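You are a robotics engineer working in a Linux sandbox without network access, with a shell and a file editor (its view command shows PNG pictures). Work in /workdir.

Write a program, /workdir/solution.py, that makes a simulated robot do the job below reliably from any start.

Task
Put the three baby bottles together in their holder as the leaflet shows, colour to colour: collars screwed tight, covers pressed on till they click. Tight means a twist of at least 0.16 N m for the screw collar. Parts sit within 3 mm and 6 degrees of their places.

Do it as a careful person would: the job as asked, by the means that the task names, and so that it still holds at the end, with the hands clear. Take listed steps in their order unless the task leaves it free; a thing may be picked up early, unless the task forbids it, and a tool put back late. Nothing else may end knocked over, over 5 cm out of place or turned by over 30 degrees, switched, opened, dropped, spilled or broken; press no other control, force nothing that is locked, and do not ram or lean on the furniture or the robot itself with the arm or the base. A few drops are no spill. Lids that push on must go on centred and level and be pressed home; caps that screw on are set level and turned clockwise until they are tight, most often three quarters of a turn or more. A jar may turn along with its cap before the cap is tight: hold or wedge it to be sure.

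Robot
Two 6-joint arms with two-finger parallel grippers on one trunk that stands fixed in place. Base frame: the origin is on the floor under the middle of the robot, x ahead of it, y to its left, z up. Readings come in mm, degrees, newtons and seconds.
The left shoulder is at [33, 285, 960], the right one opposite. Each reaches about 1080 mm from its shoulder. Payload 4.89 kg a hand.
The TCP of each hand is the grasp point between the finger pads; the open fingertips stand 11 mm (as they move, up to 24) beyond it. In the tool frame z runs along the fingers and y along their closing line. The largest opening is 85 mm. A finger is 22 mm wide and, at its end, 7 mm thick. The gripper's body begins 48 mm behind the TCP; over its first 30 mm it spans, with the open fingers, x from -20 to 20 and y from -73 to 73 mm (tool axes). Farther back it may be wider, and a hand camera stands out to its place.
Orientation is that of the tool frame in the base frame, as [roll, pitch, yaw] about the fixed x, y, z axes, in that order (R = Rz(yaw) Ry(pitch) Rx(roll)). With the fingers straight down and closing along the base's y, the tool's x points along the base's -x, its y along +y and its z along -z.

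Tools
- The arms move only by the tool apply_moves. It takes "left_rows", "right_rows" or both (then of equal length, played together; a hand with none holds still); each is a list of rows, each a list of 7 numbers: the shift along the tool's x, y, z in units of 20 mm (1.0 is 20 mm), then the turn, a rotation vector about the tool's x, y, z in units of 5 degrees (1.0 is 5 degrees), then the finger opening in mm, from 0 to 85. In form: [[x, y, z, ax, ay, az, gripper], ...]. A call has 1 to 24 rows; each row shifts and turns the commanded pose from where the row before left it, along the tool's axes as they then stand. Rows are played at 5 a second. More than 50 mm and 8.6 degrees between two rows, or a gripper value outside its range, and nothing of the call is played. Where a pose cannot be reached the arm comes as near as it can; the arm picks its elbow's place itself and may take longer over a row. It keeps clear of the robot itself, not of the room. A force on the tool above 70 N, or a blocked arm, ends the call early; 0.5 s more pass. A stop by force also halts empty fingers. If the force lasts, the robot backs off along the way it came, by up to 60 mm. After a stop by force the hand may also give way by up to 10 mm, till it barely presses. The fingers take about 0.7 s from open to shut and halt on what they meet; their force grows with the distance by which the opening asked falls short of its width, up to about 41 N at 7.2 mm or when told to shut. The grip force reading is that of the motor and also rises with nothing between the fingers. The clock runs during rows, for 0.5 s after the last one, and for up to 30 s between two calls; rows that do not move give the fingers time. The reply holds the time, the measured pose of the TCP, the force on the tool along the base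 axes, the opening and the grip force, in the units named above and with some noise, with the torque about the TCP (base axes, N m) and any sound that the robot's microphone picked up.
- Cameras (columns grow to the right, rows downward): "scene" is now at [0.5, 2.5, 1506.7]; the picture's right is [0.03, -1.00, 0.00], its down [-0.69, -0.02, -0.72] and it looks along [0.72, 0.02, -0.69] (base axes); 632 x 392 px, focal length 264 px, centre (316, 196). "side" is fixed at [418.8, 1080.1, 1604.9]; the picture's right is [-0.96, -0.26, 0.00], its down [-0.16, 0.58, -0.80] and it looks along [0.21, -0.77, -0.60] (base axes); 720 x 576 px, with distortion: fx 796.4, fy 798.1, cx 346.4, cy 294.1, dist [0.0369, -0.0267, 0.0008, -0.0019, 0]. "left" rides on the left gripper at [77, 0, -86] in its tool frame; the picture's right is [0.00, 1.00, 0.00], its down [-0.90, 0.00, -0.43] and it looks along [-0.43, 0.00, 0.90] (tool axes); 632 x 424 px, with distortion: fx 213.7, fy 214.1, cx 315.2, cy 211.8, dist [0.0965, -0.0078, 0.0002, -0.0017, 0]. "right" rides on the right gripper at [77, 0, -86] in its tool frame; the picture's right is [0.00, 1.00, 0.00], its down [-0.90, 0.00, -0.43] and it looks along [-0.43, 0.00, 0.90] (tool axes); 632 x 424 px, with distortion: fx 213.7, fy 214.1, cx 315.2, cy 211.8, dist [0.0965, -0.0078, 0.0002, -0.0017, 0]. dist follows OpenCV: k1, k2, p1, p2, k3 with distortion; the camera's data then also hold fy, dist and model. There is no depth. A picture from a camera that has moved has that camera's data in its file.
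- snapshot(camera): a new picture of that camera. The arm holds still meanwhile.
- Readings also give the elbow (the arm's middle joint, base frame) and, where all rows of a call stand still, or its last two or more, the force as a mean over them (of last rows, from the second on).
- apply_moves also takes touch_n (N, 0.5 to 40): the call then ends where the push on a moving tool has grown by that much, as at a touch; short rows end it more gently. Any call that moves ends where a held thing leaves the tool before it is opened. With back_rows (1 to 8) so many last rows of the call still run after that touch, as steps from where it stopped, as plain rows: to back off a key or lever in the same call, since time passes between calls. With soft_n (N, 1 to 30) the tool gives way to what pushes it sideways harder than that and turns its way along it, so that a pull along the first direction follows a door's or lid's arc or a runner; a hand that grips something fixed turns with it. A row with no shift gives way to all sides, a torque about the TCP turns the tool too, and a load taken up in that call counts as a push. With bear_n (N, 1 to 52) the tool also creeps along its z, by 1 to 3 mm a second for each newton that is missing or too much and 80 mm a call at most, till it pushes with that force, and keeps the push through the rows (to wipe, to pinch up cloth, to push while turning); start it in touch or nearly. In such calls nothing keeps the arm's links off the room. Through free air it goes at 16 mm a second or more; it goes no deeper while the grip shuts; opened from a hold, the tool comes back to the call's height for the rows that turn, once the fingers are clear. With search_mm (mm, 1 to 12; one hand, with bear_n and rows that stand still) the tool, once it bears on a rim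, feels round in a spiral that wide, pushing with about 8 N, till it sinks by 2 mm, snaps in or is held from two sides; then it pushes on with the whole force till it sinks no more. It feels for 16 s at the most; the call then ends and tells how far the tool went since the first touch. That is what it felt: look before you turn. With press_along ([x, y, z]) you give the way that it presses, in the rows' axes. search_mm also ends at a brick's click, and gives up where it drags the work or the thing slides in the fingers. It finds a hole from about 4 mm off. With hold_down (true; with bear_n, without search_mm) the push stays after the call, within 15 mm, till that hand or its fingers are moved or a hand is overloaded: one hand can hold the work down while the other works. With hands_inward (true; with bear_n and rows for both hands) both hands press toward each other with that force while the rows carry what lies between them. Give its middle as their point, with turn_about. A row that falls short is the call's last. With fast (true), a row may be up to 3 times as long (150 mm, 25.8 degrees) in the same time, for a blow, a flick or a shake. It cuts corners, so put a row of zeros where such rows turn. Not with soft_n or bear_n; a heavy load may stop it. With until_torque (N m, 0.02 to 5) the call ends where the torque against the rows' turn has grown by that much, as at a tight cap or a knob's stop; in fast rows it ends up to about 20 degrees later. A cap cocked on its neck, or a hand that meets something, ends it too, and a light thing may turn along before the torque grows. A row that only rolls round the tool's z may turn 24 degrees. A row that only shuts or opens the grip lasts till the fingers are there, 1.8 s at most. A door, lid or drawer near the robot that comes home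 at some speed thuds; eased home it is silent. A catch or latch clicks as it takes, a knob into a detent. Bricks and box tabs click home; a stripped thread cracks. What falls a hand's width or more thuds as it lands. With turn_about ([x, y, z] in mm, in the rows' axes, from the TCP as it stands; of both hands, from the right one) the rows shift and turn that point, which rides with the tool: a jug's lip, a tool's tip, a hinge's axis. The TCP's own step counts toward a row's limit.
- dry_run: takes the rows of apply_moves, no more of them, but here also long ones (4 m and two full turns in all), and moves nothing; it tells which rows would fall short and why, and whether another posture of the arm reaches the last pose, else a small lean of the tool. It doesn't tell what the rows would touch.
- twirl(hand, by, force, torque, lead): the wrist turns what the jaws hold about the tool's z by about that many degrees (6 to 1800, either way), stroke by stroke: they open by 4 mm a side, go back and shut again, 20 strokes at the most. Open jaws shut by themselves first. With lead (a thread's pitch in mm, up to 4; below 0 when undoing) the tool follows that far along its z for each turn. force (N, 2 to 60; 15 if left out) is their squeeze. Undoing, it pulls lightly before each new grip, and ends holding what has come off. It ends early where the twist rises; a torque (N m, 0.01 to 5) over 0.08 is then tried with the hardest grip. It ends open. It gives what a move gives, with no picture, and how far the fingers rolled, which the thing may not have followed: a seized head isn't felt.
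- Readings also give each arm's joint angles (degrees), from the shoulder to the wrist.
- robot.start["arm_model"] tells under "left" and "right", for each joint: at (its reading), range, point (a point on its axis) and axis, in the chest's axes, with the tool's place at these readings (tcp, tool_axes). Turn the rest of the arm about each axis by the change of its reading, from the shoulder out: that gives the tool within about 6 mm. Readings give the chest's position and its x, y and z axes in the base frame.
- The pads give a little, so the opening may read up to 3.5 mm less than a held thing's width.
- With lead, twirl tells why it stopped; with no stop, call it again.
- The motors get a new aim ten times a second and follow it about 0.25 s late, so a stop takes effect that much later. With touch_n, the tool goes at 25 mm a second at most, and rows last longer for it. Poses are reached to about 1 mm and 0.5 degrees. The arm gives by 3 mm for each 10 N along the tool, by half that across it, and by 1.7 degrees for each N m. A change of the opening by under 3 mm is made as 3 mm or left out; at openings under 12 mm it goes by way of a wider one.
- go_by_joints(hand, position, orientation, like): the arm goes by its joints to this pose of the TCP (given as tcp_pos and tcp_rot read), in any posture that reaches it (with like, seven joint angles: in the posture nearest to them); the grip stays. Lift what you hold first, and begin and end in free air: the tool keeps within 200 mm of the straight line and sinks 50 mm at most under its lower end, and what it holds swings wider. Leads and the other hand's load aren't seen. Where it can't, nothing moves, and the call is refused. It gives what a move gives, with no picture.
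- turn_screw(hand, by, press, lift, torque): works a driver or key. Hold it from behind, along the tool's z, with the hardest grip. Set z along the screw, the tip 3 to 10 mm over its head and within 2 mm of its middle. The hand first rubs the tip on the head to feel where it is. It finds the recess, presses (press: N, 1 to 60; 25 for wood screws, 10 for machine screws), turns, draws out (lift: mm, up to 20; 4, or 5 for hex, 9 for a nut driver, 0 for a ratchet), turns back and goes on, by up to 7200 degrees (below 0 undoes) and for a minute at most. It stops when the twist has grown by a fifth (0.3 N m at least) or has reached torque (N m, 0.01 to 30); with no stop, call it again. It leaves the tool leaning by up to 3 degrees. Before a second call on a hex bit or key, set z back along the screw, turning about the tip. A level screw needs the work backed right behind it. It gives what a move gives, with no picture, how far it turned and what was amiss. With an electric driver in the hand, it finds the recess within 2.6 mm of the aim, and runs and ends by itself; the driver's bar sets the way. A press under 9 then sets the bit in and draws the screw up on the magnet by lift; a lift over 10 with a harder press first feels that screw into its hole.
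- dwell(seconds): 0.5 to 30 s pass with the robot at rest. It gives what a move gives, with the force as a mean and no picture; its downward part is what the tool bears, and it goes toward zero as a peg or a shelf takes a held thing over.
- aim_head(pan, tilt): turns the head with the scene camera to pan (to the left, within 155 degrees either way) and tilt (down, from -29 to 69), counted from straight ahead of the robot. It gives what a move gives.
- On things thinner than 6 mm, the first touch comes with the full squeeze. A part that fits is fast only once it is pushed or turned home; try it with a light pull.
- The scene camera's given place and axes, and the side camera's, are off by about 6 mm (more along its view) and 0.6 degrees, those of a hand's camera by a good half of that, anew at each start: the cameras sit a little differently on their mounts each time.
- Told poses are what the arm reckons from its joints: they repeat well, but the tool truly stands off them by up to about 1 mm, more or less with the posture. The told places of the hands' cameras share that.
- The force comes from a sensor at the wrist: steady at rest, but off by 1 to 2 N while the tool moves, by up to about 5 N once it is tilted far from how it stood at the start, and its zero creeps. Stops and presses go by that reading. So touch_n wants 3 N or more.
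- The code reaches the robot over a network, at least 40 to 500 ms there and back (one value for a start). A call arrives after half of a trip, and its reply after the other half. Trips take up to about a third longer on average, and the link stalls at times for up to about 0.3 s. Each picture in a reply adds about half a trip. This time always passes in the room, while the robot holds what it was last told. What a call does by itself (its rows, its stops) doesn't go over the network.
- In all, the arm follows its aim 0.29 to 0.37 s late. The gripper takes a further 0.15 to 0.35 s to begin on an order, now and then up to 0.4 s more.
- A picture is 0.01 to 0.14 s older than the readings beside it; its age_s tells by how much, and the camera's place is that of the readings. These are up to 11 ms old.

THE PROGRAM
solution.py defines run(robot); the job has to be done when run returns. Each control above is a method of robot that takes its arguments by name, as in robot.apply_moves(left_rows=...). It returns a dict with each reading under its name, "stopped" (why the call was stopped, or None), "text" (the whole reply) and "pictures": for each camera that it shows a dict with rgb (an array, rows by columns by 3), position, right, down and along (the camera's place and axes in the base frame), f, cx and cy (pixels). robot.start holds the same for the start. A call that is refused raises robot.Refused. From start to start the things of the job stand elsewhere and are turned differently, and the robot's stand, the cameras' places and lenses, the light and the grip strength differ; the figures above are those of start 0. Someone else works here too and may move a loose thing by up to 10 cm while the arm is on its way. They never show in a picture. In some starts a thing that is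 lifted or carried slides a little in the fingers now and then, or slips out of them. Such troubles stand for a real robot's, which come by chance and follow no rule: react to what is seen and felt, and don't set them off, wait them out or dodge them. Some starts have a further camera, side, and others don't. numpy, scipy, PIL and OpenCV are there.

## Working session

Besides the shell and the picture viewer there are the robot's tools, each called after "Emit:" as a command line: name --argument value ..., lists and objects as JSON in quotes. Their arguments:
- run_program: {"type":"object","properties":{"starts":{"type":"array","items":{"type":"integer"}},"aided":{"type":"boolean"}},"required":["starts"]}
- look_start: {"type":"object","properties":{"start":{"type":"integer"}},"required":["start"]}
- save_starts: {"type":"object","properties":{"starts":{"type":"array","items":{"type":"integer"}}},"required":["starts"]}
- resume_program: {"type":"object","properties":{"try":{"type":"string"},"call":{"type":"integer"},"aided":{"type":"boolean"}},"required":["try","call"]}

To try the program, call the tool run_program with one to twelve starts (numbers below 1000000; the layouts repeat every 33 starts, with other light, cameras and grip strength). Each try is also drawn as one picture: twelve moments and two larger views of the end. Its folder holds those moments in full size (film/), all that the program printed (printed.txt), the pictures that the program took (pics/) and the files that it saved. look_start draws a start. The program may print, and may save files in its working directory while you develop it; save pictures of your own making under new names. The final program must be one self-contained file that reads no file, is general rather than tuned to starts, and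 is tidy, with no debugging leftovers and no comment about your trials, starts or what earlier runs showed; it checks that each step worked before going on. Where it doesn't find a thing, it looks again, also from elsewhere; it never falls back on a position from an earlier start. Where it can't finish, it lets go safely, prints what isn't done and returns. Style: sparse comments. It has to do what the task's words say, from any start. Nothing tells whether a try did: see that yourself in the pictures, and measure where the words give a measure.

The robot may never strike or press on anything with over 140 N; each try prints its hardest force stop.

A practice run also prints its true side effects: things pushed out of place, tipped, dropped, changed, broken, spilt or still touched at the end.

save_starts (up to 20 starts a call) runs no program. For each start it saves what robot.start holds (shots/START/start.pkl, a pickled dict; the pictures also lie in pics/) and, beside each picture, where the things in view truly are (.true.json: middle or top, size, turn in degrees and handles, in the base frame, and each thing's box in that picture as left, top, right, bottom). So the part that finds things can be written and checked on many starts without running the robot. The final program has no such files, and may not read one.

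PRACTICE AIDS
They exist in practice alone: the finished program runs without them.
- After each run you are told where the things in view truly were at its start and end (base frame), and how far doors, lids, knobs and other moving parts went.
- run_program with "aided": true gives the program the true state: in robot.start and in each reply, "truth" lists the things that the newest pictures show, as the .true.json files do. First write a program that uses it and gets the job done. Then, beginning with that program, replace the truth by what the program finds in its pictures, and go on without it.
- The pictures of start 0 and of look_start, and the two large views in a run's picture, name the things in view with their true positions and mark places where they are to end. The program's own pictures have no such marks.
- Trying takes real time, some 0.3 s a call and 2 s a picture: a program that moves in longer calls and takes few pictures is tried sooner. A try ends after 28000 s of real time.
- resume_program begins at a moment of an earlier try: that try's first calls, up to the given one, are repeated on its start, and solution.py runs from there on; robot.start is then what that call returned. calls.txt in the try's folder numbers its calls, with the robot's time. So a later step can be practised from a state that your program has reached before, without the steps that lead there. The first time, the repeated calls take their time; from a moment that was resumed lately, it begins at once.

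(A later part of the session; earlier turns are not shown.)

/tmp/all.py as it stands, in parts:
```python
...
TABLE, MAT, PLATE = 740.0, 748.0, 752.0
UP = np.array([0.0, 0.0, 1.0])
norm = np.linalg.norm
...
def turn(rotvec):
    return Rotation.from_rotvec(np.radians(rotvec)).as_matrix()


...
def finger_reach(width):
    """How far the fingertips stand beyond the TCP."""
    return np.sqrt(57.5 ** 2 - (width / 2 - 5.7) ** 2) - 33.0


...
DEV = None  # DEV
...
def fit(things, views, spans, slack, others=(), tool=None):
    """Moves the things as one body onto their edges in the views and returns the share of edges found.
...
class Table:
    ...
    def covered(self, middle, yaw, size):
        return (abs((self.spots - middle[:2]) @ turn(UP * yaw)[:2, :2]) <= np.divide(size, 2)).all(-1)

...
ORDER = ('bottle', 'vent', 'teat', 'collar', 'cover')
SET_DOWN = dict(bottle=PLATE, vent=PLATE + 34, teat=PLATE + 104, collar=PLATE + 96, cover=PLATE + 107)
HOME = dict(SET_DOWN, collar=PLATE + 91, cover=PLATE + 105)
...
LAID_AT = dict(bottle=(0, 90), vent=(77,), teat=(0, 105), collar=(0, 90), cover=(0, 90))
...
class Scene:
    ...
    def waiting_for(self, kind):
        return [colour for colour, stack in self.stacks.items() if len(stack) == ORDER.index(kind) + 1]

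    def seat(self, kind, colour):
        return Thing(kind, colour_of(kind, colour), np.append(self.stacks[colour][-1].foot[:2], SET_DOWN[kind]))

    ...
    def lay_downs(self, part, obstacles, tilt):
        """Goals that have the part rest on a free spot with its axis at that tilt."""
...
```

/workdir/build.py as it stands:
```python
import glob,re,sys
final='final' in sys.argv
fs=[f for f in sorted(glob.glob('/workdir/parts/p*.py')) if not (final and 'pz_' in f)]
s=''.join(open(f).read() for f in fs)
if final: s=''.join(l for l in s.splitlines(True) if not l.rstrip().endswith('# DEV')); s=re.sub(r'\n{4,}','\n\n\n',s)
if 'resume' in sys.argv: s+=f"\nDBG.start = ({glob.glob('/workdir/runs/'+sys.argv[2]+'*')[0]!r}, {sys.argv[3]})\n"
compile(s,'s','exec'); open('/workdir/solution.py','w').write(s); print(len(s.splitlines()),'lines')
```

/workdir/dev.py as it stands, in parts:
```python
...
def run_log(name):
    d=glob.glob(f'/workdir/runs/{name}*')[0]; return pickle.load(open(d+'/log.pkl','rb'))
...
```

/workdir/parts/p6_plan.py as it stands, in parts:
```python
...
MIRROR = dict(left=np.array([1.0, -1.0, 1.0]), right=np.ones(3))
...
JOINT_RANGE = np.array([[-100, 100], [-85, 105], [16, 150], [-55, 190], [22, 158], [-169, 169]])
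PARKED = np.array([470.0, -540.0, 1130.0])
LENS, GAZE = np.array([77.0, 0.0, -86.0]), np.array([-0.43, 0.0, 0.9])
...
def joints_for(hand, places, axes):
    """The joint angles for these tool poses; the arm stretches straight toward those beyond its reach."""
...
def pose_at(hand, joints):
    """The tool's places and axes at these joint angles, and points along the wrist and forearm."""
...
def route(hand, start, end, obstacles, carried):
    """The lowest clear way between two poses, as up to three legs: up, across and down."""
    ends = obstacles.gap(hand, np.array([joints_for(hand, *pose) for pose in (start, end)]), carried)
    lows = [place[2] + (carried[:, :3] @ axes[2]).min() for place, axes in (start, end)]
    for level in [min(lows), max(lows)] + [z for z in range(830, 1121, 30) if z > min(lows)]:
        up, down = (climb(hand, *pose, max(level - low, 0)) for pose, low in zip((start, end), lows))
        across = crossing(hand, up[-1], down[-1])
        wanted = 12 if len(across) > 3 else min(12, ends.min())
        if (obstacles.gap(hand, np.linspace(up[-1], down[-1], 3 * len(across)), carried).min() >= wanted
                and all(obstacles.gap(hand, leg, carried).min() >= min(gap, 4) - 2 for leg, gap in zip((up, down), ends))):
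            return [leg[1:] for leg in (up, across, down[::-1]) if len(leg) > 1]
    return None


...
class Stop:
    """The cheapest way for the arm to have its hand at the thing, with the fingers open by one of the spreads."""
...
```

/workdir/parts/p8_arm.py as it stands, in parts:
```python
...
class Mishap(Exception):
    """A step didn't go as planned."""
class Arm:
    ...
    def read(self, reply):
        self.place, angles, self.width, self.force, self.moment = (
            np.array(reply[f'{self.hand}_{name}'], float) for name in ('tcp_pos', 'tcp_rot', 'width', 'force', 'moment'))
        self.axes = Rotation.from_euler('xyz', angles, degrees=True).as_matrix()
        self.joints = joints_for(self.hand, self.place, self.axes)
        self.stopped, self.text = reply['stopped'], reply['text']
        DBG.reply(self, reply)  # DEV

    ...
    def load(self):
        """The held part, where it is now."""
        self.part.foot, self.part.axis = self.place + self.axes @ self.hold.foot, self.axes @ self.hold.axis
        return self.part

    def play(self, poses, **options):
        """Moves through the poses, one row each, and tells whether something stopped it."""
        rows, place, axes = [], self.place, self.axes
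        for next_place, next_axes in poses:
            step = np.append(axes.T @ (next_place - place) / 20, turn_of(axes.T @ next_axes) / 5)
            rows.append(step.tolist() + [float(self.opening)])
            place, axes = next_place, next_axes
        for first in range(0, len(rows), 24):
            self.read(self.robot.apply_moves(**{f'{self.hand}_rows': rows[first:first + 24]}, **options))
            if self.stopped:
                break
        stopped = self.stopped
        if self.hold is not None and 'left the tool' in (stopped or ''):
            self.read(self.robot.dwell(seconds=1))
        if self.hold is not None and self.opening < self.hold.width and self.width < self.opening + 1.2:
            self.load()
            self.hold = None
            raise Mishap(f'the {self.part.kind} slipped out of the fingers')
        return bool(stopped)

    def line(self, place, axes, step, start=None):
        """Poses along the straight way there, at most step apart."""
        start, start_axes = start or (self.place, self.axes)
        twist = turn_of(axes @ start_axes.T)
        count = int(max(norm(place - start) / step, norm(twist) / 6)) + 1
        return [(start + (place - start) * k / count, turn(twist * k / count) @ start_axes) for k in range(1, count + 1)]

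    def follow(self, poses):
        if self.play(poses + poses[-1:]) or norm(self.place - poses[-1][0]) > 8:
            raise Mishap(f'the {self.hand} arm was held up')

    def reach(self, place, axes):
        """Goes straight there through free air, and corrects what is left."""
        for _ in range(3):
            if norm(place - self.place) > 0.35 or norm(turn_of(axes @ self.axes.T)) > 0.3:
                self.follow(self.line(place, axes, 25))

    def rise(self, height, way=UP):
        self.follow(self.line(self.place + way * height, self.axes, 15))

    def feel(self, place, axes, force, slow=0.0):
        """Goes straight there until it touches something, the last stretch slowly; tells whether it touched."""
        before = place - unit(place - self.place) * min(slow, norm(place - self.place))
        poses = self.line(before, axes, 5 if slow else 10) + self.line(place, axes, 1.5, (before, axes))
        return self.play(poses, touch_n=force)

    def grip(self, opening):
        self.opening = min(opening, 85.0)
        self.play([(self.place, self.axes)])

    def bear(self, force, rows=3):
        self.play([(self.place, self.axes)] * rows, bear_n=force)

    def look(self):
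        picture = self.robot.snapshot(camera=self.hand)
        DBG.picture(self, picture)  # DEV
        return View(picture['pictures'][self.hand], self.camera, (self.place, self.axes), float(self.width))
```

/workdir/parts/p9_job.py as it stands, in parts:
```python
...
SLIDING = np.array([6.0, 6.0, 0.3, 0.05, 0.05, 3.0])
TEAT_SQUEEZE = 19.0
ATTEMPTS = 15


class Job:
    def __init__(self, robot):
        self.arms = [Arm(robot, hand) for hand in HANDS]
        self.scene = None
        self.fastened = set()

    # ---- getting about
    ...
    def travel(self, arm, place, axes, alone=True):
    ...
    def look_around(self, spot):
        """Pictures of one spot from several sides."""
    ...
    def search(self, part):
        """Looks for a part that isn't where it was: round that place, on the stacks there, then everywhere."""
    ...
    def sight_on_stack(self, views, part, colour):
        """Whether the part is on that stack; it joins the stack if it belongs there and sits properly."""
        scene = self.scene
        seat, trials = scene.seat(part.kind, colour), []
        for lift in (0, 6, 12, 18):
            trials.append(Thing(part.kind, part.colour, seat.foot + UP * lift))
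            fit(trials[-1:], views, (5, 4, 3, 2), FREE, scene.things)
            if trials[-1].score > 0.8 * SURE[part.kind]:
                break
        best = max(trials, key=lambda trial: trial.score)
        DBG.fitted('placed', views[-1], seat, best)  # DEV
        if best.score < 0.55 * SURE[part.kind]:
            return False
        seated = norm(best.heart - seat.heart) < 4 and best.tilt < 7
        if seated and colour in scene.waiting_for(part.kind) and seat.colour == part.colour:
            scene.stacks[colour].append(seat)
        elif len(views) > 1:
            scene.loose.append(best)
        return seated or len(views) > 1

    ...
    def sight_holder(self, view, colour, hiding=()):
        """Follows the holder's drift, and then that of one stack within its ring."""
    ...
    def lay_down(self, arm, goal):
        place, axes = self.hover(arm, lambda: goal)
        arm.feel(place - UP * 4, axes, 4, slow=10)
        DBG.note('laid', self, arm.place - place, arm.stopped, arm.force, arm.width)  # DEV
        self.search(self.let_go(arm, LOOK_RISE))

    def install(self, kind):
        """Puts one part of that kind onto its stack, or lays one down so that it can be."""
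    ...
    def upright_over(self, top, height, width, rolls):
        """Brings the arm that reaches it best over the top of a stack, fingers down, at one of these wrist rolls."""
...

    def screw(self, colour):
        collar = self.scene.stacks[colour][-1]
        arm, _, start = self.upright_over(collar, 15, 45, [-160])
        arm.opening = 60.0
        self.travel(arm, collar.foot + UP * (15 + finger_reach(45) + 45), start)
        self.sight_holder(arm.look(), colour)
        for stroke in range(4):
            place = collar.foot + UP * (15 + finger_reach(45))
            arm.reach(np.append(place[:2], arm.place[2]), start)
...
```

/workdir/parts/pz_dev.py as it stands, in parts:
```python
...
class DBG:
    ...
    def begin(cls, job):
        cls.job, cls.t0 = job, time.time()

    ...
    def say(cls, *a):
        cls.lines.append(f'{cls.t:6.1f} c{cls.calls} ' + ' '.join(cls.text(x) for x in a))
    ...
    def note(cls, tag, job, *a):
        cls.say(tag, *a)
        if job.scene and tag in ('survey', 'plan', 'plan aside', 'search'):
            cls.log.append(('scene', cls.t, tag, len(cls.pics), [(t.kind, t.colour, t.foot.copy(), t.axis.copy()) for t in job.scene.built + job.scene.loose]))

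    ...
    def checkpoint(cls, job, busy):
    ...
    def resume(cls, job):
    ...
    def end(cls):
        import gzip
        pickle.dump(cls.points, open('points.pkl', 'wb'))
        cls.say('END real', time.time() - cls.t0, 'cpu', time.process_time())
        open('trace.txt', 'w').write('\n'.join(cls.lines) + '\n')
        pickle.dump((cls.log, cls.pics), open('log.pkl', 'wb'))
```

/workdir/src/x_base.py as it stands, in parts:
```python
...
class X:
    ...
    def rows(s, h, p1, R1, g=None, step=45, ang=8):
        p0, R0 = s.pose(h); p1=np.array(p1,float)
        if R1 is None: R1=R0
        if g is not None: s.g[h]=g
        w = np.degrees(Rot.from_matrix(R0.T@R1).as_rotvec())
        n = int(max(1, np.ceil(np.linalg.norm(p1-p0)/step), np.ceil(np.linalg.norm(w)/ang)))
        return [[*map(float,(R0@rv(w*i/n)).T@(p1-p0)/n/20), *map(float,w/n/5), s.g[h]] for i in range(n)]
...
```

```bash
cd /workdir && python - <<'E'
import re
def sub(f,a,b,n=1):
    s=open(f).read(); assert s.count(a)>=1,(f,a); open(f,'w').write(s.replace(a,b,n))
A='parts/p8_arm.py'; J='parts/p9_job.py'; P='parts/p6_plan.py'
sub(A,"""            self.read(self.robot.apply_moves(**{f'{self.hand}_rows': rows[first:first + 24]}, **options))
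""","""            try:
                self.read(self.robot.apply_moves(**{f'{self.hand}_rows': rows[first:first + 24]}, **options))
            except self.robot.Refused as refusal:
                raise Mishap(f'a move was refused ({refusal})')
""")
sub(A,"""    def look(self):""","""    def ease(self):
        \"\"\"Takes the push off; the arm gives by 0.3 mm for each newton.\"\"\"
        self.play(self.line(self.place + UP * 0.3 * max(self.force[2], 0), self.axes, 6))

    def look(self):""")
s=open(J).read()
i=s.index("    def screw(self"); 
s=s[:i]+'''    def stroke(self, arm, collar, axes, press, angle):
        """Turns the collar by its upper step, pressing so that the bottle can't spin; returns the turn and whether it held."""
        place = collar.foot + UP * (STEP_HEIGHT + finger_reach(STEP_WIDTH))
        arm.follow(list(zip(*pose_at(arm.hand, np.linspace(arm.joints, joints_for(arm.hand, arm.place, axes), 17)[1:])[:2])))
        arm.reach(np.append(place[:2], arm.place[2]), axes)
        arm.feel(place, axes, 5)
        arm.grip(0)
        DBG.note('on step', self, arm.place - place, arm.width, arm.force, arm.moment)  # DEV
        turned, held = 0.0, False
        on_step = abs(arm.width - STEP_WIDTH) < 3 and norm(arm.place - place) < 4
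        if on_step:
            slack, roll = arm.moment[2], arm.joints[5]
            arm.bear(press)
            DBG.note('bearing', self, arm.place - place, arm.width, arm.force, arm.moment)  # DEV
            rolls = np.linspace(0, angle, 25)[1:]
            stopped = arm.play([(arm.place, arm.axes @ turn(UP * r)) for r in rolls], bear_n=press, until_torque=STOP_TWIST)
            held = 'torque' in arm.stopped if stopped else abs(arm.moment[2] - slack) > TIGHT_TWIST
            turned = (arm.joints[5] - roll) * MIRROR[arm.hand][1]
            DBG.note('turned', self, arm.place - place, turned, held, arm.force, arm.moment)  # DEV
            collar.foot[2] = np.clip(collar.foot[2] - turned / 360 * PITCH, HOME['collar'], SET_DOWN['collar'])
        arm.grip(60)
        arm.rise(12 if on_step else 45)
        if not on_step:
            raise Mishap(f'the fingers found no hold on the {collar.colour} collar')
        return turned, held

    def screw(self, colour):
        collar = self.scene.stacks[colour][-1]
        arm, place, start = self.upright_over(collar, STEP_HEIGHT, STEP_WIDTH, [-160])
        arm.opening = 60.0
        self.travel(arm, place + UP * 45, start)
        self.sight_holder(arm.look(), colour)
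        for press, angle in STROKES:
            turned, held = self.stroke(arm, collar, start, press, angle)
            self.turns[collar] += turned
            if held and self.turns[collar] > LEAST_TURN:
                self.fastened.add(collar)
                break
            if held:
                # It has jammed early, so it sits askew on the thread.
                back = min(self.turns.pop(collar) + 40, 320)
                self.stroke(arm, collar, start @ turn(UP * back), 8, -back)
                break
        arm.rise(30)
        if collar not in self.fastened:
            raise Mishap(f'the {colour} collar did not come tight')

    def press(self, colour):
        stack = self.scene.stacks[colour]
        cover = stack[-1]
        arm, place, axes = self.upright_over(cover, cover.shape.top, 0, range(-150, 151, 30))
        arm.opening = 0.0
        self.travel(arm, place + UP * 20, axes)
        arm.reach(place + UP * 15, axes)
        arm.feel(place - UP * 6, axes, 6, slow=12)
        DBG.note('on cover', self, arm.place - place, arm.stopped, arm.force)  # DEV
        for force in (34, 46):
            if arm.place[2] > place[2] - 4.5 and cover not in self.fastened:
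                arm.bear(force, 5)
                DBG.note('pressed', self, arm.place - place, arm.force, 'snap' in arm.text)  # DEV
                if 'snap' in arm.text or 'click' in arm.text:
                    cover.foot[2] = HOME['cover']
                    self.fastened.add(cover)
        arm.ease()
        arm.rise(30)
        if cover not in self.fastened:
            self.search(stack.pop())
            raise Mishap(f'the {colour} cover did not click')

    # ---- the whole

    def free_hand(self, arm):
        """Lays down what the hand still holds, or finds what it has lost."""
        if arm.hold is not None:
            part, obstacles = arm.load(), self.obstacles([arm.part])
            for tilt in LAID_AT[part.kind] + (part.tilt,):
                goals = [(Stop(arm, arm.hold, *goal[:2], (12,), goal[2]).cost, goal) for goal in self.scene.lay_downs(part, obstacles, tilt)]
                cost, goal = min(goals, key=lambda choice: choice[0], default=(np.inf, None))
                if cost < np.inf:
                    return self.lay_down(arm, goal)
        elif arm.part is not None:
            part, arm.part = arm.part, None
            self.search(part)

    def inspect(self, kind):
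        """Makes sure that the parts of this kind are all still on their stacks, before they are covered."""
        scene = self.scene
        views = self.look_around(scene.stacks['pink'][0].foot + UP * 90)
        fit(scene.built, views, (4, 2), SLIDING, scene.things)
        self.inspected.add(kind)
        for colour, stack in scene.stacks.items():
            if stack[-1].kind == kind:
                part = stack.pop()
                if not self.sight_on_stack(views, part, colour):
                    self.search(part)

    def next_step(self, kind):
        for arm in self.arms:
            if arm.part is not None:
                return lambda: self.free_hand(arm)
        fasten = dict(collar=self.screw, cover=self.press).get(kind)
        for colour, stack in self.scene.stacks.items():
            if fasten and stack[-1].kind == kind and stack[-1] not in self.fastened:
                return lambda: fasten(colour)
        if self.scene.waiting_for(kind):
            self.inspected.discard(kind)
            return lambda: self.install(kind)
        if not fasten and kind not in self.inspected:
            return lambda: self.inspect(kind)
        return None

    def attempt(self, step, *arguments):
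        try:
            step(*arguments)
        except Mishap as mishap:
            print(f'Note: {mishap}.')
            DBG.say('MISHAP', str(mishap))  # DEV

    def assemble(self):
        self.attempt(self.bring_holder_near)
        for kind in ORDER:
            for _ in range(ATTEMPTS):
                step = self.next_step(kind)
                if step is None:
                    break
                DBG.checkpoint(self, not any(arm.part for arm in self.arms))  # DEV
                self.attempt(step)

    def withdraw(self):
        for arm in self.arms * 2:
            if arm.hold is not None:
                self.attempt(self.free_hand, arm)
        for arm in self.arms * 2:
            self.attempt(self.park, arm)

    def undone(self):
        if self.scene is None:
            return ['nothing is assembled']
        left = []
        for colour, stack in self.scene.stacks.items():
            left += [f'{colour} {t.kind} not fast' for t in stack if t.kind in ('collar', 'cover') and t not in self.fastened]
            left += [f'no {kind} on the {colour} place' for kind in ORDER[len(stack) - 1:]]
        return left


def run(robot):
    job = Job(robot)
    DBG.begin(job)  # DEV
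    for _ in range(3):
        if job.scene is None:
            job.attempt(job.survey)
    if job.scene is not None:
        job.assemble()
    job.withdraw()
    print('Not done: ' + '; '.join(job.undone()) + '.' if job.undone() else 'The three bottles are assembled.')
'''
open(J,'w').write(s)
sub(J,"ATTEMPTS = 15\n","""STEP_HEIGHT, STEP_WIDTH, PITCH = 15.0, 45.0, 3.3
STROKES = [(14, 320), (35, 260), (35, 120), (48, 120), (48, 120)]
STOP_TWIST, TIGHT_TWIST, LEAST_TURN = 0.28, 0.22, 250.0
ATTEMPTS = 16
""")
sub(J,"        self.fastened = set()\n","        self.fastened, self.inspected = set(), set()\n        self.turns = collections.defaultdict(float)\n")
sub(J,"        seated = norm(best.heart - seat.heart) < 4 and best.tilt < 7\n","        off = best.heart - seat.heart\n        seated = norm(off[:2]) < 3.5 and abs(off[2]) < 5.5 and best.tilt < 7\n")
sub(P,"""    for level in [min(lows), max(lows)] + [z for z in range(830, 1121, 30) if z > min(lows)]:
""","""    lowest = max(min(lows), TRAVEL_LEVEL if norm(start[0] - end[0]) > 70 else 0)
    for level in sorted({lowest, max(lows + [lowest])} | {z for z in range(830, 1121, 30) if z > lowest}):
""")
sub(P,"PARKED =","TRAVEL_LEVEL = MAT + 112\nPARKED =")
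D='parts/pz_dev.py'
s=open(D).read()+'''

_run = run


def run(robot):
    if DBG.start is not None:
        Job.survey = lambda job: DBG.resume(job)
    try:
        _run(robot)
    except Exception:
        DBG.say('CRASH'); DBG.lines += traceback.format_exc().split('\\n')
        raise
    finally:
        DBG.end()
'''
open(D,'w').write(s)
E
python build.py
```

```text
1844 lines
```

Emit:
run_program --starts '[10,1,2,6]' --aided true

```text
start 10: the program ran to its end; ended at 840 s after 437 calls; force stops 0; side effects: none; picture: runs/020_start10/film.png
truly, at the start (base frame, mm): bottle holder middle [728.0, 20.0, 755.0], turned 141.0 degrees; feeding bottle middle [751.0, 352.0, 799.0], turned 48.0 degrees; vent tube middle [820.0, -184.0, 794.0], turned -90.0 degrees; rubber teat middle [692.0, -132.0, 766.0], turned 123.0 degrees; feeding bottle middle [849.0, 227.0, 799.0], turned 180.0 degrees; vent tube middle [759.0, -264.0, 761.0], turned -138.0 degrees; rubber teat middle [697.0, -418.0, 764.0], turned 152.0 degrees; feeding bottle middle [580.0, 410.0, 799.0], turned 172.0 degrees; vent tube middle [820.0, -406.0, 782.0], turned 176.0 degrees; rubber teat middle [874.0, -253.0, 768.0], turned -85.0 degrees; screw collar middle [543.0, -324.0, 755.0], turned 120.0 degrees; teat cover middle [572.0, 205.0, 771.0], turned -122.0 degrees; screw collar middle [593.0, -171.0, 758.0], turned 14.0 degrees; teat cover middle [602.0, 303.0, 771.0], turned -15.0 degrees; screw collar middle [625.0, -301.0, 758.0], turned 12.0 degrees; teat cover middle [673.0, 445.0, 769.0], turned 76.0 degrees
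truly, at the end (base frame, mm): bottle holder middle [727.0, 19.0, 755.0], turned 140.0 degrees; feeding bottle middle [794.0, -36.0, 803.0], turned 2.0 degrees; vent tube middle [728.0, 19.0, 828.0], turned -79.0 degrees; rubber teat middle [793.0, -35.0, 876.0], turned 121.0 degrees; feeding bottle middle [728.0, 19.0, 803.0], turned 149.0 degrees; vent tube middle [793.0, -35.0, 828.0], turned 96.0 degrees; rubber teat middle [728.0, 19.0, 876.0], turned 160.0 degrees; feeding bottle middle [662.0, 75.0, 803.0], turned 86.0 degrees; vent tube middle [662.0, 75.0, 828.0], turned 150.0 degrees; rubber teat middle [662.0, 74.0, 876.0], turned -101.0 degrees; screw collar middle [794.0, -36.0, 854.0], turned -114.0 degrees; teat cover middle [794.0, -36.0, 880.0], turned -68.0 degrees; screw collar middle [728.0, 19.0, 854.0], turned 152.0 degrees; teat cover middle [728.0, 19.0, 880.0], turned 1.0 degrees; screw collar middle [662.0, 75.0, 854.0], turned 175.0 degrees; teat cover middle [662.0, 75.0, 880.0], turned 41.0 degrees
Note: the left arm was held up.
Note: the left arm was held up.
The three bottles are assembled.

start 1: the program ran to its end; ended at 2093 s after 1089 calls; force stops 0; side effects: none; picture: runs/020_start1/film.png
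truly, at the start (base frame, mm): bottle holder middle [729.0, 101.0, 755.0], turned -76.0 degrees; feeding bottle middle [740.0, 400.0, 799.0], turned -89.0 degrees; vent tube middle [658.0, -81.0, 757.0], turned -13.0 degrees; rubber teat middle [569.0, -99.0, 768.0], turned 54.0 degrees; feeding bottle middle [769.0, 300.0, 799.0], turned -31.0 degrees; vent tube middle [834.0, -344.0, 782.0], turned 114.0 degrees; rubber teat middle [854.0, -192.0, 760.0], turned -163.0 degrees; feeding bottle middle [751.0, 503.0, 799.0], turned -3.0 degrees; vent tube middle [739.0, -209.0, 761.0], turned 161.0 degrees; rubber teat middle [658.0, -262.0, 768.0], turned 21.0 degrees; screw collar middle [568.0, -385.0, 750.0], turned 111.0 degrees; teat cover middle [512.0, 252.0, 767.0], turned -146.0 degrees; screw collar middle [503.0, -105.0, 755.0], turned -90.0 degrees; teat cover middle [619.0, 387.0, 771.0], turned -153.0 degrees; screw collar middle [480.0, -304.0, 750.0], turned 97.0 degrees; teat cover middle [627.0, 495.0, 771.0], turned 118.0 degrees
truly, at the end (base frame, mm): bottle holder middle [729.0, 102.0, 755.0], turned -76.0 degrees; feeding bottle middle [708.0, 185.0, 803.0], turned -90.0 degrees; vent tube middle [730.0, 101.0, 828.0], turned 6.0 degrees; rubber teat middle [730.0, 101.0, 876.0], turned -101.0 degrees; feeding bottle middle [730.0, 102.0, 803.0], turned -142.0 degrees; vent tube middle [708.0, 185.0, 828.0], turned 157.0 degrees; rubber teat middle [751.0, 19.0, 876.0], turned 152.0 degrees; feeding bottle middle [750.0, 18.0, 803.0], turned -3.0 degrees; vent tube middle [751.0, 19.0, 828.0], turned -175.0 degrees; rubber teat middle [708.0, 184.0, 876.0], turned 17.0 degrees; screw collar middle [708.0, 185.0, 854.0], turned -60.0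 degrees; teat cover middle [708.0, 185.0, 880.0], turned -177.0 degrees; screw collar middle [730.0, 102.0, 854.0], turned 42.0 degrees; teat cover middle [730.0, 102.0, 880.0], turned 163.0 degrees; screw collar middle [750.0, 18.0, 854.0], turned -128.0 degrees; teat cover middle [750.0, 18.0, 882.0], turned 117.0 degrees
Note: the right arm was held up.
Note: the collar slipped out of the fingers.
Not done: no cover on the yellow place.

start 2: the program ran to its end; ended at 876 s after 447 calls; force stops 0; side effects: none; picture: runs/020_start2/film.png
truly, at the start (base frame, mm): bottle holder middle [797.0, 68.0, 755.0], turned 27.0 degrees; feeding bottle middle [773.0, 351.0, 799.0], turned -164.0 degrees; vent tube middle [898.0, -116.0, 759.0], turned 12.0 degrees; rubber teat middle [755.0, -118.0, 768.0], turned -136.0 degrees; feeding bottle middle [890.0, 272.0, 799.0], turned -168.0 degrees; vent tube middle [946.0, -267.0, 753.0], turned -165.0 degrees; rubber teat middle [730.0, -384.0, 760.0], turned -82.0 degrees; feeding bottle middle [853.0, 603.0, 766.0], turned -174.0 degrees; vent tube middle [829.0, -237.0, 761.0], turned -169.0 degrees; rubber teat middle [609.0, -313.0, 768.0], turned -33.0 degrees; screw collar middle [842.0, -383.0, 750.0], turned -59.0 degrees; teat cover middle [690.0, 260.0, 771.0], turned -74.0 degrees; screw collar middle [682.0, -98.0, 758.0], turned -113.0 degrees; teat cover middle [764.0, 473.0, 771.0], turned -16.0 degrees; screw collar middle [706.0, -242.0, 758.0], turned -91.0 degrees; teat cover middle [613.0, 493.0, 768.0], turned -43.0 degrees
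truly, at the end (base frame, mm): bottle holder middle [798.0, 68.0, 755.0], turned 27.0 degrees; feeding bottle middle [722.0, 29.0, 803.0], turned 106.0 degrees; vent tube middle [722.0, 29.0, 828.0], turned 72.0 degrees; rubber teat middle [798.0, 69.0, 876.0], turned -111.0 degrees; feeding bottle middle [798.0, 68.0, 803.0], turned -158.0 degrees; vent tube middle [875.0, 107.0, 828.0], turned -145.0 degrees; rubber teat middle [875.0, 107.0, 876.0], turned -49.0 degrees; feeding bottle middle [875.0, 107.0, 803.0], turned 162.0 degrees; vent tube middle [799.0, 68.0, 828.0], turned 158.0 degrees; rubber teat middle [722.0, 29.0, 876.0], turned -47.0 degrees; screw collar middle [722.0, 29.0, 854.0], turned 168.0 degrees; teat cover middle [722.0, 29.0, 880.0], turned -105.0 degrees; screw collar middle [798.0, 68.0, 854.0], turned 82.0 degrees; teat cover middle [798.0, 68.0, 880.0], turned -75.0 degrees; screw collar middle [875.0, 107.0, 854.0], turned 124.0 degrees; teat cover middle [875.0, 107.0, 880.0], turned -155.0 degrees
Note: the left arm was held up.
Note: the left arm was held up.
Note: the left arm was held up.
The three bottles are assembled.

start 6: the program ran to its end; ended at 614 s after 319 calls; force stops 0; side effects: none; picture: runs/020_start6/film.png
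truly, at the start (base frame, mm): bottle holder middle [667.0, 183.0, 755.0], turned 171.0 degrees; feeding bottle middle [686.0, 455.0, 799.0], turned -3.0 degrees; vent tube middle [869.0, -43.0, 753.0], turned 3.0 degrees; rubber teat middle [641.0, -54.0, 768.0], turned 88.0 degrees; feeding bottle middle [673.0, 358.0, 799.0], turned 160.0 degrees; vent tube middle [656.0, -325.0, 782.0], turned -57.0 degrees; rubber teat middle [481.0, -171.0, 760.0], turned 85.0 degrees; feeding bottle middle [655.0, 539.0, 799.0], turned 3.0 degrees; vent tube middle [718.0, -131.0, 761.0], turned -50.0 degrees; rubber teat middle [806.0, -193.0, 768.0], turned 170.0 degrees; screw collar middle [494.0, -332.0, 750.0], turned 145.0 degrees; teat cover middle [828.0, 351.0, 769.0], turned -30.0 degrees; screw collar middle [514.0, -39.0, 755.0], turned -162.0 degrees; teat cover middle [598.0, 435.0, 771.0], turned -40.0 degrees; screw collar middle [557.0, -233.0, 758.0], turned -10.0 degrees; teat cover middle [539.0, 513.0, 771.0], turned -33.0 degrees
truly, at the end (base frame, mm): bottle holder middle [669.0, 185.0, 755.0], turned 171.0 degrees; feeding bottle middle [754.0, 171.0, 803.0], turned -18.0 degrees; vent tube middle [671.0, 185.0, 828.0], turned 177.0 degrees; rubber teat middle [585.0, 198.0, 876.0], turned 133.0 degrees; feeding bottle middle [670.0, 185.0, 803.0], turned 109.0 degrees; vent tube middle [754.0, 172.0, 828.0], turned -12.0 degrees; rubber teat middle [753.0, 172.0, 876.0], turned 88.0 degrees; feeding bottle middle [585.0, 198.0, 803.0], turned -60.0 degrees; vent tube middle [585.0, 198.0, 828.0], turned -72.0 degrees; rubber teat middle [671.0, 186.0, 876.0], turned 80.0 degrees; screw collar middle [494.0, -332.0, 750.0], turned 145.0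 degrees; teat cover middle [828.0, 351.0, 769.0], turned -30.0 degrees; screw collar middle [670.0, 185.0, 854.0], turned 3.0 degrees; teat cover middle [670.0, 185.0, 880.0], turned -85.0 degrees; screw collar middle [557.0, -233.0, 758.0], turned -10.0 degrees; teat cover middle [539.0, 513.0, 771.0], turned -33.0 degrees
Note: the vent slipped out of the fingers.
Note: the left arm has no clear way.
Note: the left arm has no clear way.
Note: the left arm has no clear way.
Note: the left arm has no clear way.
Note: the left arm has no clear way.
Note: the left arm has no clear way.
Note: the left arm has no clear way.
Note: the left arm has no clear way.
Note: the left arm has no clear way.
Note: the left arm has no clear way.
Note: the left arm has no clear way.
Note: the left arm has no clear way.
Note: the left arm has no clear way.
Note: the left arm has no clear way.
Not done: no collar on the green place; no cover on the green place; no collar on the yellow place; no cover on the yellow place.
```

```bash
cd /workdir; for s in 10 1 2 6; do echo == $s; tail -1 runs/020_start$s/trace.txt; grep -B3 MISHAP runs/020_start$s/trace.txt | cut -c1-150 | head -24; done
```

```text
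== 10
 840.1 c437 END real 551.07 cpu 63.94
 787.1 c407 on cover [ 0.25  0.19 -0.8 ] stop10 touch [0.1 0.8 0.7]
 788.9 c408    TEXT heard: snap
 788.9 c408 pressed [ 0.8 -0.4 -2.5] [-1.9  2.  32. ] True
 791.5 c410 MISHAP the left arm was held up
--
 830.5 c433 on cover [ 0.23  0.08 -1.23] stop10 touch [-0.6  0.3  1.5]
 832.2 c434    TEXT heard: snap
 832.2 c434 pressed [ 0.8 -0.2 -2.6] [-1.8  1.3 33.2] True
 834.9 c436 MISHAP the left arm was held up
== 1
2093.2 c1089 END real 1176.23 cpu 157.81
 498.6 c261 on step [ 0.3 -0.8  2.6] 43.20 [ 0.5 -1.3  4.4] [-0.21 -0.01 -0.01]
 499.9 c262 bearing [ 0.3 -0.2  2.4] 43.20 [-0.6 -0.8 13.5] [-0.38  0.01 -0.02]
 506.1 c263 turned [0.6 0.8 3.5] 319.91 False [-1.1 -0.2 18.8] [0.09 0.15 0.03]
 509.5 c265 MISHAP the right arm was held up
--
 654.9 c338 at part [-0.5  -0.1   0.16] None
 657.0 c339 gripped 48.80 [ 0.6 -0.6  0.3]
 662.8 c342    TEXT heard: thud stop8 the held thing left the tool; the commanded pose is now the measured one
 664.4 c343 MISHAP the collar slipped out of the fingers
== 2
 876.2 c447 END real 555.54 cpu 65.62
 780.0 c391 on cover [ 0.74 -0.26 -0.94] stop10 touch [-0.1 -0.2  1.1]
 781.7 c392    TEXT heard: snap
 781.7 c392 pressed [ 0.9 -0.5 -2.6] [-1.7 -0.6 31.7] True
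 784.3 c394 MISHAP the left arm was held up
--
 823.8 c418 on cover [-0.06  0.06 -1.03] stop10 touch [-0.1 -0.2  1.2]
 825.5 c419    TEXT heard: snap
 825.5 c419 pressed [ 0.9 -0.6 -2.9] [-2.5  0.3 32.8] True
 828.1 c421 MISHAP the left arm was held up
--
 866.6 c443 on cover [ 0.25 -0.   -1.2 ] stop10 touch [ 0.3 -0.1  0.8]
 868.3 c444    TEXT heard: snap
 868.3 c444 pressed [ 1.1 -0.8 -3. ] [-1.6  1.2 31.7] True
 871.0 c446 MISHAP the left arm was held up
== 6
 613.7 c319 END real 395.51 cpu 64.04
 196.8 c96 at part [-0.35  0.87 -0.19] None
 198.3 c97 gripped 20.10 [-1.2  0.3  1.6]
 199.9 c98    TEXT stop5 the held thing left the tool; the commanded pose is now the measured one
 201.5 c99 MISHAP the vent slipped out of the fingers
--
 556.5 c289 turned [ 1.9 -0.7 -2.7] 242.27 True [-2.4  0.   2.7] [-0.06  0.07 -0.02]
 560.7 c292 CHECKPOINT
 560.7 c292 plan <green collar [ 494.  -331.4  749.7] t0 s0.75> left 0 5.05 0.15
 560.7 c292 MISHAP the left arm has no clear way
 560.7 c292 CHECKPOINT
 560.7 c292 plan <green collar [ 494.  -331.4  749.7] t0 s0.75> left 0 5.05 0.15
 560.7 c292 MISHAP the left arm has no clear way
 560.7 c292 CHECKPOINT
 560.7 c292 plan <green collar [ 494.  -331.4  749.7] t0 s0.75> left 0 5.05 0.15
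 560.7 c292 MISHAP the left arm has no clear way
 560.7 c292 CHECKPOINT
 560.7 c292 plan <green collar [ 494.  -331.4  749.7] t0 s0.75> left 0 5.05 0.15
 560.7 c292 MISHAP the left arm has no clear way
 560.7 c292 CHECKPOINT
 560.7 c292 plan <green collar [ 494.  -331.4  749.7] t0 s0.75> left 0 5.05 0.15
 560.7 c292 MISHAP the left arm has no clear way
 560.7 c292 CHECKPOINT
 560.7 c292 plan <green collar [ 494.  -331.4  749.7] t0 s0.75> left 0 5.05 0.15
 560.7 c292 MISHAP the left arm has no clear way
```

View /workdir/runs/020_start10/film.png

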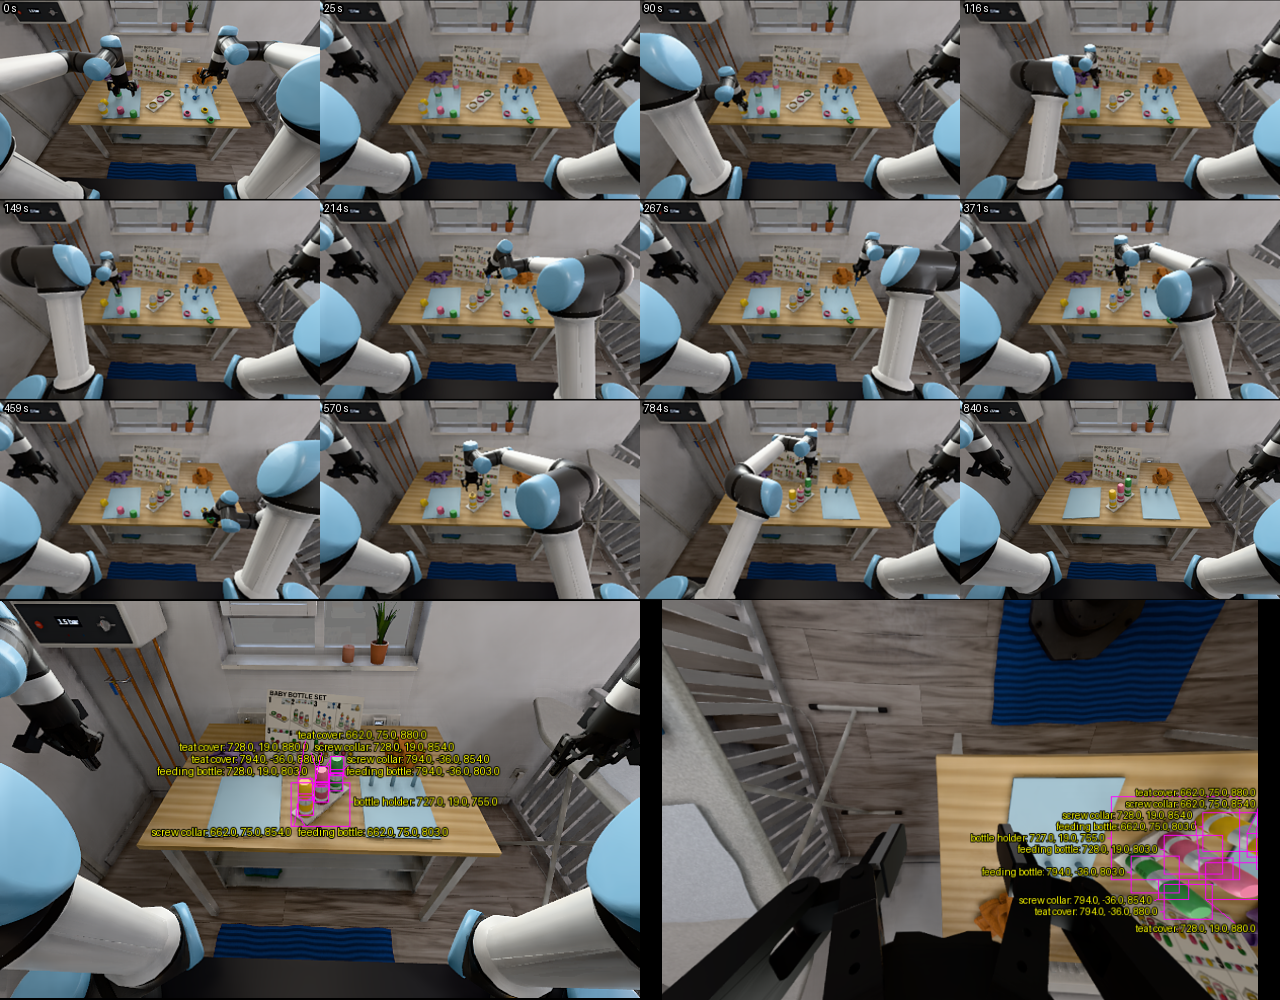

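```bash
cd /workdir && cat > rep.py <<'E'
import dev; from dev import *
L,P=run_log(sys.argv[1]); a,b=float(sys.argv[2]),float(sys.argv[3])
for l in L:
    if l[0]=='reply' and a<=l[1]<=b: print(f'{l[1]:.1f}',l[2],np.round(l[3],1),np.round(l[5],1),np.round(l[6],1),[x[:150] for x in l[8]])
E
python rep.py 020_start10 786 797; python rep.py 020_start1/ 498 512; grep -v " stack \| holder \|CHECK" runs/020_start1/trace.txt | cut -c1-150 | sed -n '/c23[0-9] plan <.* collar/,$p' | head -100
```

```text
787.1 left [794.1 -35.4 928.5] 0.0 [0.1 0.8 0.7] ["stopped in row 10 (left hand): the force on the tool changed by as much as was asked; the commanded pose now lies on the row's line, as far along as t"]
788.9 left [794.6 -36.  926.8] 0.0 [-1.9  2.  32. ] ['heard: snap']
790.0 left [794.4 -36.1 927. ] 0.0 [-0.1  1.3 16.7] []
791.5 left [793.7 -35.8 946.8] 0.0 [ 0.4  0.2 -0.5] []
795.2 left [602.8 302.9 886.2] 69.2 [ 0.5  0.  -0.7] []
796.3 left [601.6 302.7 856.6] 69.2 [-0.3  1.2 -0.4] []
 449.3 c236 plan <pink collar [ 503.9 -104.9  756.6] t15 s0.72> right 0 1.54 1.21
 454.9 c239    p52 target pink collar s0.69/196 d [-0.3  0.1 -0.4] a1.1 err [0.6 0.2 1.2] tilt 14/14
 459.9 c241 at part [-0.54  0.2   0.07] None
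 461.9 c242 gripped 48.40 [-0.1 -0.7 -0.5]
 468.6 c246    p53 hold pink collar s0.61/214 d [ 0.1 -0.3 -0.8] a0.7 err [0.6 0.9 0.5] tilt 1/2
 476.6 c250 lowered [0.26 0.23 1.44] stop17 touch [-0.4 -0.4  1.5] 48.40
 479.9 c253    p54 placed pink collar s0.73/157 d [-0.8 -0.3  2. ] a1.7 err [0.7 0.6 1.7] tilt 2/0
 498.6 c261 on step [ 0.3 -0.8  2.6] 43.20 [ 0.5 -1.3  4.4] [-0.21 -0.01 -0.01]
 499.9 c262 bearing [ 0.3 -0.2  2.4] 43.20 [-0.6 -0.8 13.5] [-0.38  0.01 -0.02]
 506.1 c263 turned [0.6 0.8 3.5] 319.91 False [-1.1 -0.2 18.8] [0.09 0.15 0.03]
 509.5 c265 MISHAP the right arm was held up
 532.6 c274 on step [0.18 0.28 0.33] 44.90 [ 0.5 -0.8  0.4] [0.12 0.07 0.01]
 534.0 c275 bearing [0.58 0.68 0.03] 44.90 [-0.5 -1.4 14. ] [0.03 0.12 0.  ]
 539.5 c276 turned [ 0.6  1.  -2.3] 319.37 False [-1.6  0.2 13.4] [0.16 0.09 0.1 ]
 553.3 c284 on step [-0.12 -0.42 -0.09] 44.90 [-0.2  0.5 -0.1] [-0.09 -0.03  0.01]
 554.7 c285 bearing [ 0.58  0.28 -0.59] 44.90 [-3.9 -0.7 29.2] [-0.16 -0.14  0.  ]
 555.9 c286    TEXT stop3 the torque grew by the amount asked; the commanded pose is now the measured one
 555.9 c286 turned [ 1.28  0.68 -0.59] 16.24 True [-2.2 -1.3  2.7] [-0.1   0.04 -0.04]
 559.9 c289 plan <yellow collar [ 481.  -303.6  750.5] t0 s0.58> right 0 1.03 0.16
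 567.7 c293    p57 target yellow collar s0.61/180 d [-0.3 -0.2  0.1] a0.1 err [0.7 0.2 0.7] tilt 1/0
 575.0 c297 at part [ 0.04 -0.31 -0.27] None
 577.0 c298 gripped 49.10 [0.8 0.  0.2]
 584.1 c302    p58 hold yellow collar s0.63/222 d [-0.7  0.1  0.8] a0.2 err [-0.5  0.7  0.6] tilt 0/1
 589.7 c304 lowered [ 0.28 -0.09  0.64] stop18 touch [-0.5 -0.8  1.6] 49.10
 592.8 c307    p59 placed yellow collar s0.57/155 d [ 0.3 -0.4 -0.1] a2.1 err [ 0.3  0.9 -0.3] tilt 2/0
 608.7 c315 on step [ 0.4  -0.09 -0.45] 44.90 [-0.6  0.   0.6] [ 0.   -0.09  0.  ]
 610.1 c316 bearing [ 0.8   0.31 -0.75] 44.90 [-2.1 -0.2 14.1] [-0.14 -0.02  0.  ]
 615.6 c317 turned [ 0.3  1.  -3.5] 319.84 False [-1.3 -0.2 12.9] [0.07 0.06 0.04]
 629.5 c325 on step [ 0.2  -0.29  0.39] 44.90 [-0.1  0.4  0.3] [-0.05 -0.01  0.  ]
 630.9 c326 bearing [ 0.9   0.61 -0.81] 44.90 [-2.8 -0.3 27.8] [-0.15  0.09 -0.02]
 635.9 c327    TEXT stop22 the torque grew by the amount asked; the commanded pose is now the measured one
 635.9 c327 turned [ 1.   0.2 -3.3] 221.01 True [-1.3 -0.8  4. ] [-0.06  0.23 -0.04]
 640.1 c330 plan <green collar [ 569.  -384.5  749.8] t0 s0.75> right 0 2.36 4.69
 647.6 c334    p61 target green collar s0.71/178 d [ 0.4  0.  -0. ] a0.0 err [ 1.4  0.5 -0.2] tilt 0/0
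 654.9 c338 at part [-0.5  -0.1   0.16] None
 657.0 c339 gripped 48.80 [ 0.6 -0.6  0.3]
 662.8 c342    TEXT heard: thud stop8 the held thing left the tool; the commanded pose is now the measured one
 664.4 c343 MISHAP the collar slipped out of the fingers
 680.8 c352 search [<green collar [ 713.  -248.4  759.3] t1 s0.72>]
 680.8 c352 plan <green collar [ 713.  -248.4  759.3] t1 s0.72> right 0 0.66 4.92
 685.6 c355    p66 target green collar s0.73/178 d [ 0.2  0.2 -0.3] a0.8 err [1.1 0.8 1. ] tilt 1/0
 692.9 c359 at part [ 0.09 -0.3  -0.35] None
 694.8 c360 gripped 49.10 [-0.2 -0.2  0.9]
 701.9 c364    p67 hold green collar s0.61/219 d [-0.6  1.1  1.3] a1.0 err [0.5 0.8 0.3] tilt 1/1
 709.7 c368 lowered [-0.01  0.14  0.69] stop17 touch [0.1 0.5 1.4] 49.10
 713.0 c371    p68 placed green collar s0.79/158 d [0.1 0.7 0.7] a1.5 err [0.6 0.3 0.4] tilt 1/0
 739.1 c381 on step [0.1  0.66 0.88] 43.90 [ 0.6  0.  -1. ] [-0.02  0.07  0.01]
 740.5 c382 bearing [0.8  0.46 0.68] 43.90 [-1.3  0.2 16.6] [-0.03  0.14  0.  ]
 746.2 c383 turned [ 1.1  0.7 -2.5] 319.89 False [ 0.2  0.4 12.6] [0.05 0.08 0.05]
 757.7 c389 on step [-0.7   0.26 -0.29] 44.90 [ 0.2  0.  -0.6] [-0.02  0.03  0.01]
 759.0 c390 bearing [ 1.    0.26 -1.19] 44.50 [-4.7  2.4 29.8] [ 0.06  0.05 -0.04]
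 764.0 c391    TEXT stop22 the torque grew by the amount asked; the commanded pose is now the measured one
 764.0 c391 turned [ 1.5  0.2 -2.9] 220.02 True [-1.9  0.9  2.6] [-0.03  0.21 -0.03]
 768.4 c394 plan <green cover [513.4 252.5 767.3] t10 s0.84> left 0 0.81 0.08
 774.0 c398    p70 target green cover s0.75/105 d [ 1.2 -1.   0.1] a0.5 err [ 2.5 -0.5  0.4] tilt 11/11
 781.2 c402 at part [-0.26 -0.01 -0.62] None
 783.4 c403 gripped 48.00 [ 0.6 -0.9 -0.6]
 789.3 c407    p71 hold green cover s0.53/119 d [-0.   1.3  0.9] a0.8 err [ 0.4 -1.4 -0.2] tilt 1/1
 797.0 c411 lowered [ 0.66 -0.1  -1.14] stop16 touch [ 0.5 -0.3 -0.1] 50.40
 800.1 c414    p72 placed green cover s0.71/124 d [1.  0.5 1.2] a1.2 err [ 2.5 -0.   1.2] tilt 1/0
 808.8 c419 on cover [-0.07 -0.56  0.15] stop11 touch [ 0.5  0.1 -0.1]
 810.5 c420    TEXT heard: snap
 810.5 c420 pressed [ 0.8 -0.8 -1.6] [-1.9  0.2 33.4] True
 813.1 c422 plan <pink cover [620.1 387.6 771. ] t0 s0.82> left 0 0.37 0.11
 817.2 c425    p73 target pink cover s0.75/112 d [ 0.7 -0.4  0. ] a0.0 err [1.8 0.2 0. ] tilt 0/0
 817.2 c425    p73 review yellow cover s0.38/88 d [1.2 1.  0. ] a0.0 err [2.1 2.1 0. ] tilt 0/0
 824.5 c429 at part [ 0.07 -0.31 -0.34] None
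 826.6 c430 gripped 48.00 [ 0.4 -0.5 -0.3]
 834.6 c435    p74 hold pink cover s0.49/117 d [-0.4  1.1  0.1] a0.8 err [ 0.7 -0.8  0.2] tilt 1/0
 840.2 c437 lowered [-0.03 -0.19 -0.41] stop16 touch [ 0.2 -0.2  0.5] 50.10
 843.5 c440    p75 placed pink cover s0.55/124 d [1.9 1.9 3.1] a4.0 err [3.2 1.3 3.1] tilt 4/0
 852.0 c445 on cover [ 0.45  0.42 -0.33] stop10 touch [-0.1 -0.4  1.1]
 853.7 c446    TEXT heard: snap
 853.7 c446 pressed [ 1.3 -0.2 -1.8] [-2.9  0.  33.8] True
 856.4 c448 plan <yellow cover [627.9 496.1 771. ] t0 s0.66> left 0 0.47 0.12
 861.3 c451    p76 target yellow cover s0.46/112 d [ 0.1 -0.7 -0. ] a0.0 err [1.  0.4 0. ] tilt 0/0
 868.5 c455 at part [ 0.47 -0.08  0.06] None
 870.7 c456 gripped 48.00 [ 0.5 -0.4  0. ]
 879.9 c461    p77 hold yellow cover s0.33/117 d [-1.3  1.6  0.4] a0.9 err [ 0.9 -1.7 -0.2] tilt 1/0
 887.9 c465 lowered [ 0.66 -0.56 -0.65] stop16 touch [ 0.5 -1.   0.3] 50.10
 891.1 c468    p78 placed yellow cover s0.28/124 d [2.2 1.1 2.7] a2.8 err [3.8 0.6 2.7] tilt 3/0
 903.5 c476    p82 placed yellow cover s0.26/414 d [0.3 0.6 0.3] a0.6 err [1.9 0.1 0.3] tilt 1/0
 903.5 c476 search []
 998.5 c527 search hunt [[cover yellow]]
1098.1 c578 search hunt [[cover yellow]]
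1196.5 c629 search hunt [[cover yellow]]
1295.1 c680 search hunt [[cover yellow]]
1393.8 c731 search hunt [[cover yellow]]
1492.8 c782 search hunt [[cover yellow]]
1590.9 c833 search hunt [[cover yellow]]
1689.6 c884 search hunt [[cover yellow]]
1788.8 c935 search hunt [[cover yellow]]
1887.2 c986 search hunt [[cover yellow]]
1985.9 c1037 search hunt [[cover yellow]]
2084.5 c1088 search hunt [[cover yellow]]
2093.2 c1089 END real 1176.23 cpu 157.81Traceback (most recent call last):
  File "/workdir/rep.py", line 2, in <module>
    L,P=run_log(sys.argv[1]); a,b=float(sys.argv[2]),float(sys.argv[3])
        ~~~~~~~^^^^^^^^^^^^^
  File "/workdir/dev.py", line 83, in run_log
    d=glob.glob(f'/workdir/runs/{name}*')[0]; return pickle.load(open(d+'/log.pkl','rb'))
                                                                 ~~~~^^^^^^^^^^^^^^^^^^^
FileNotFoundError: [Errno 2] No such file or directory: '/workdir/runs/020_start1/film/log.pkl'
```

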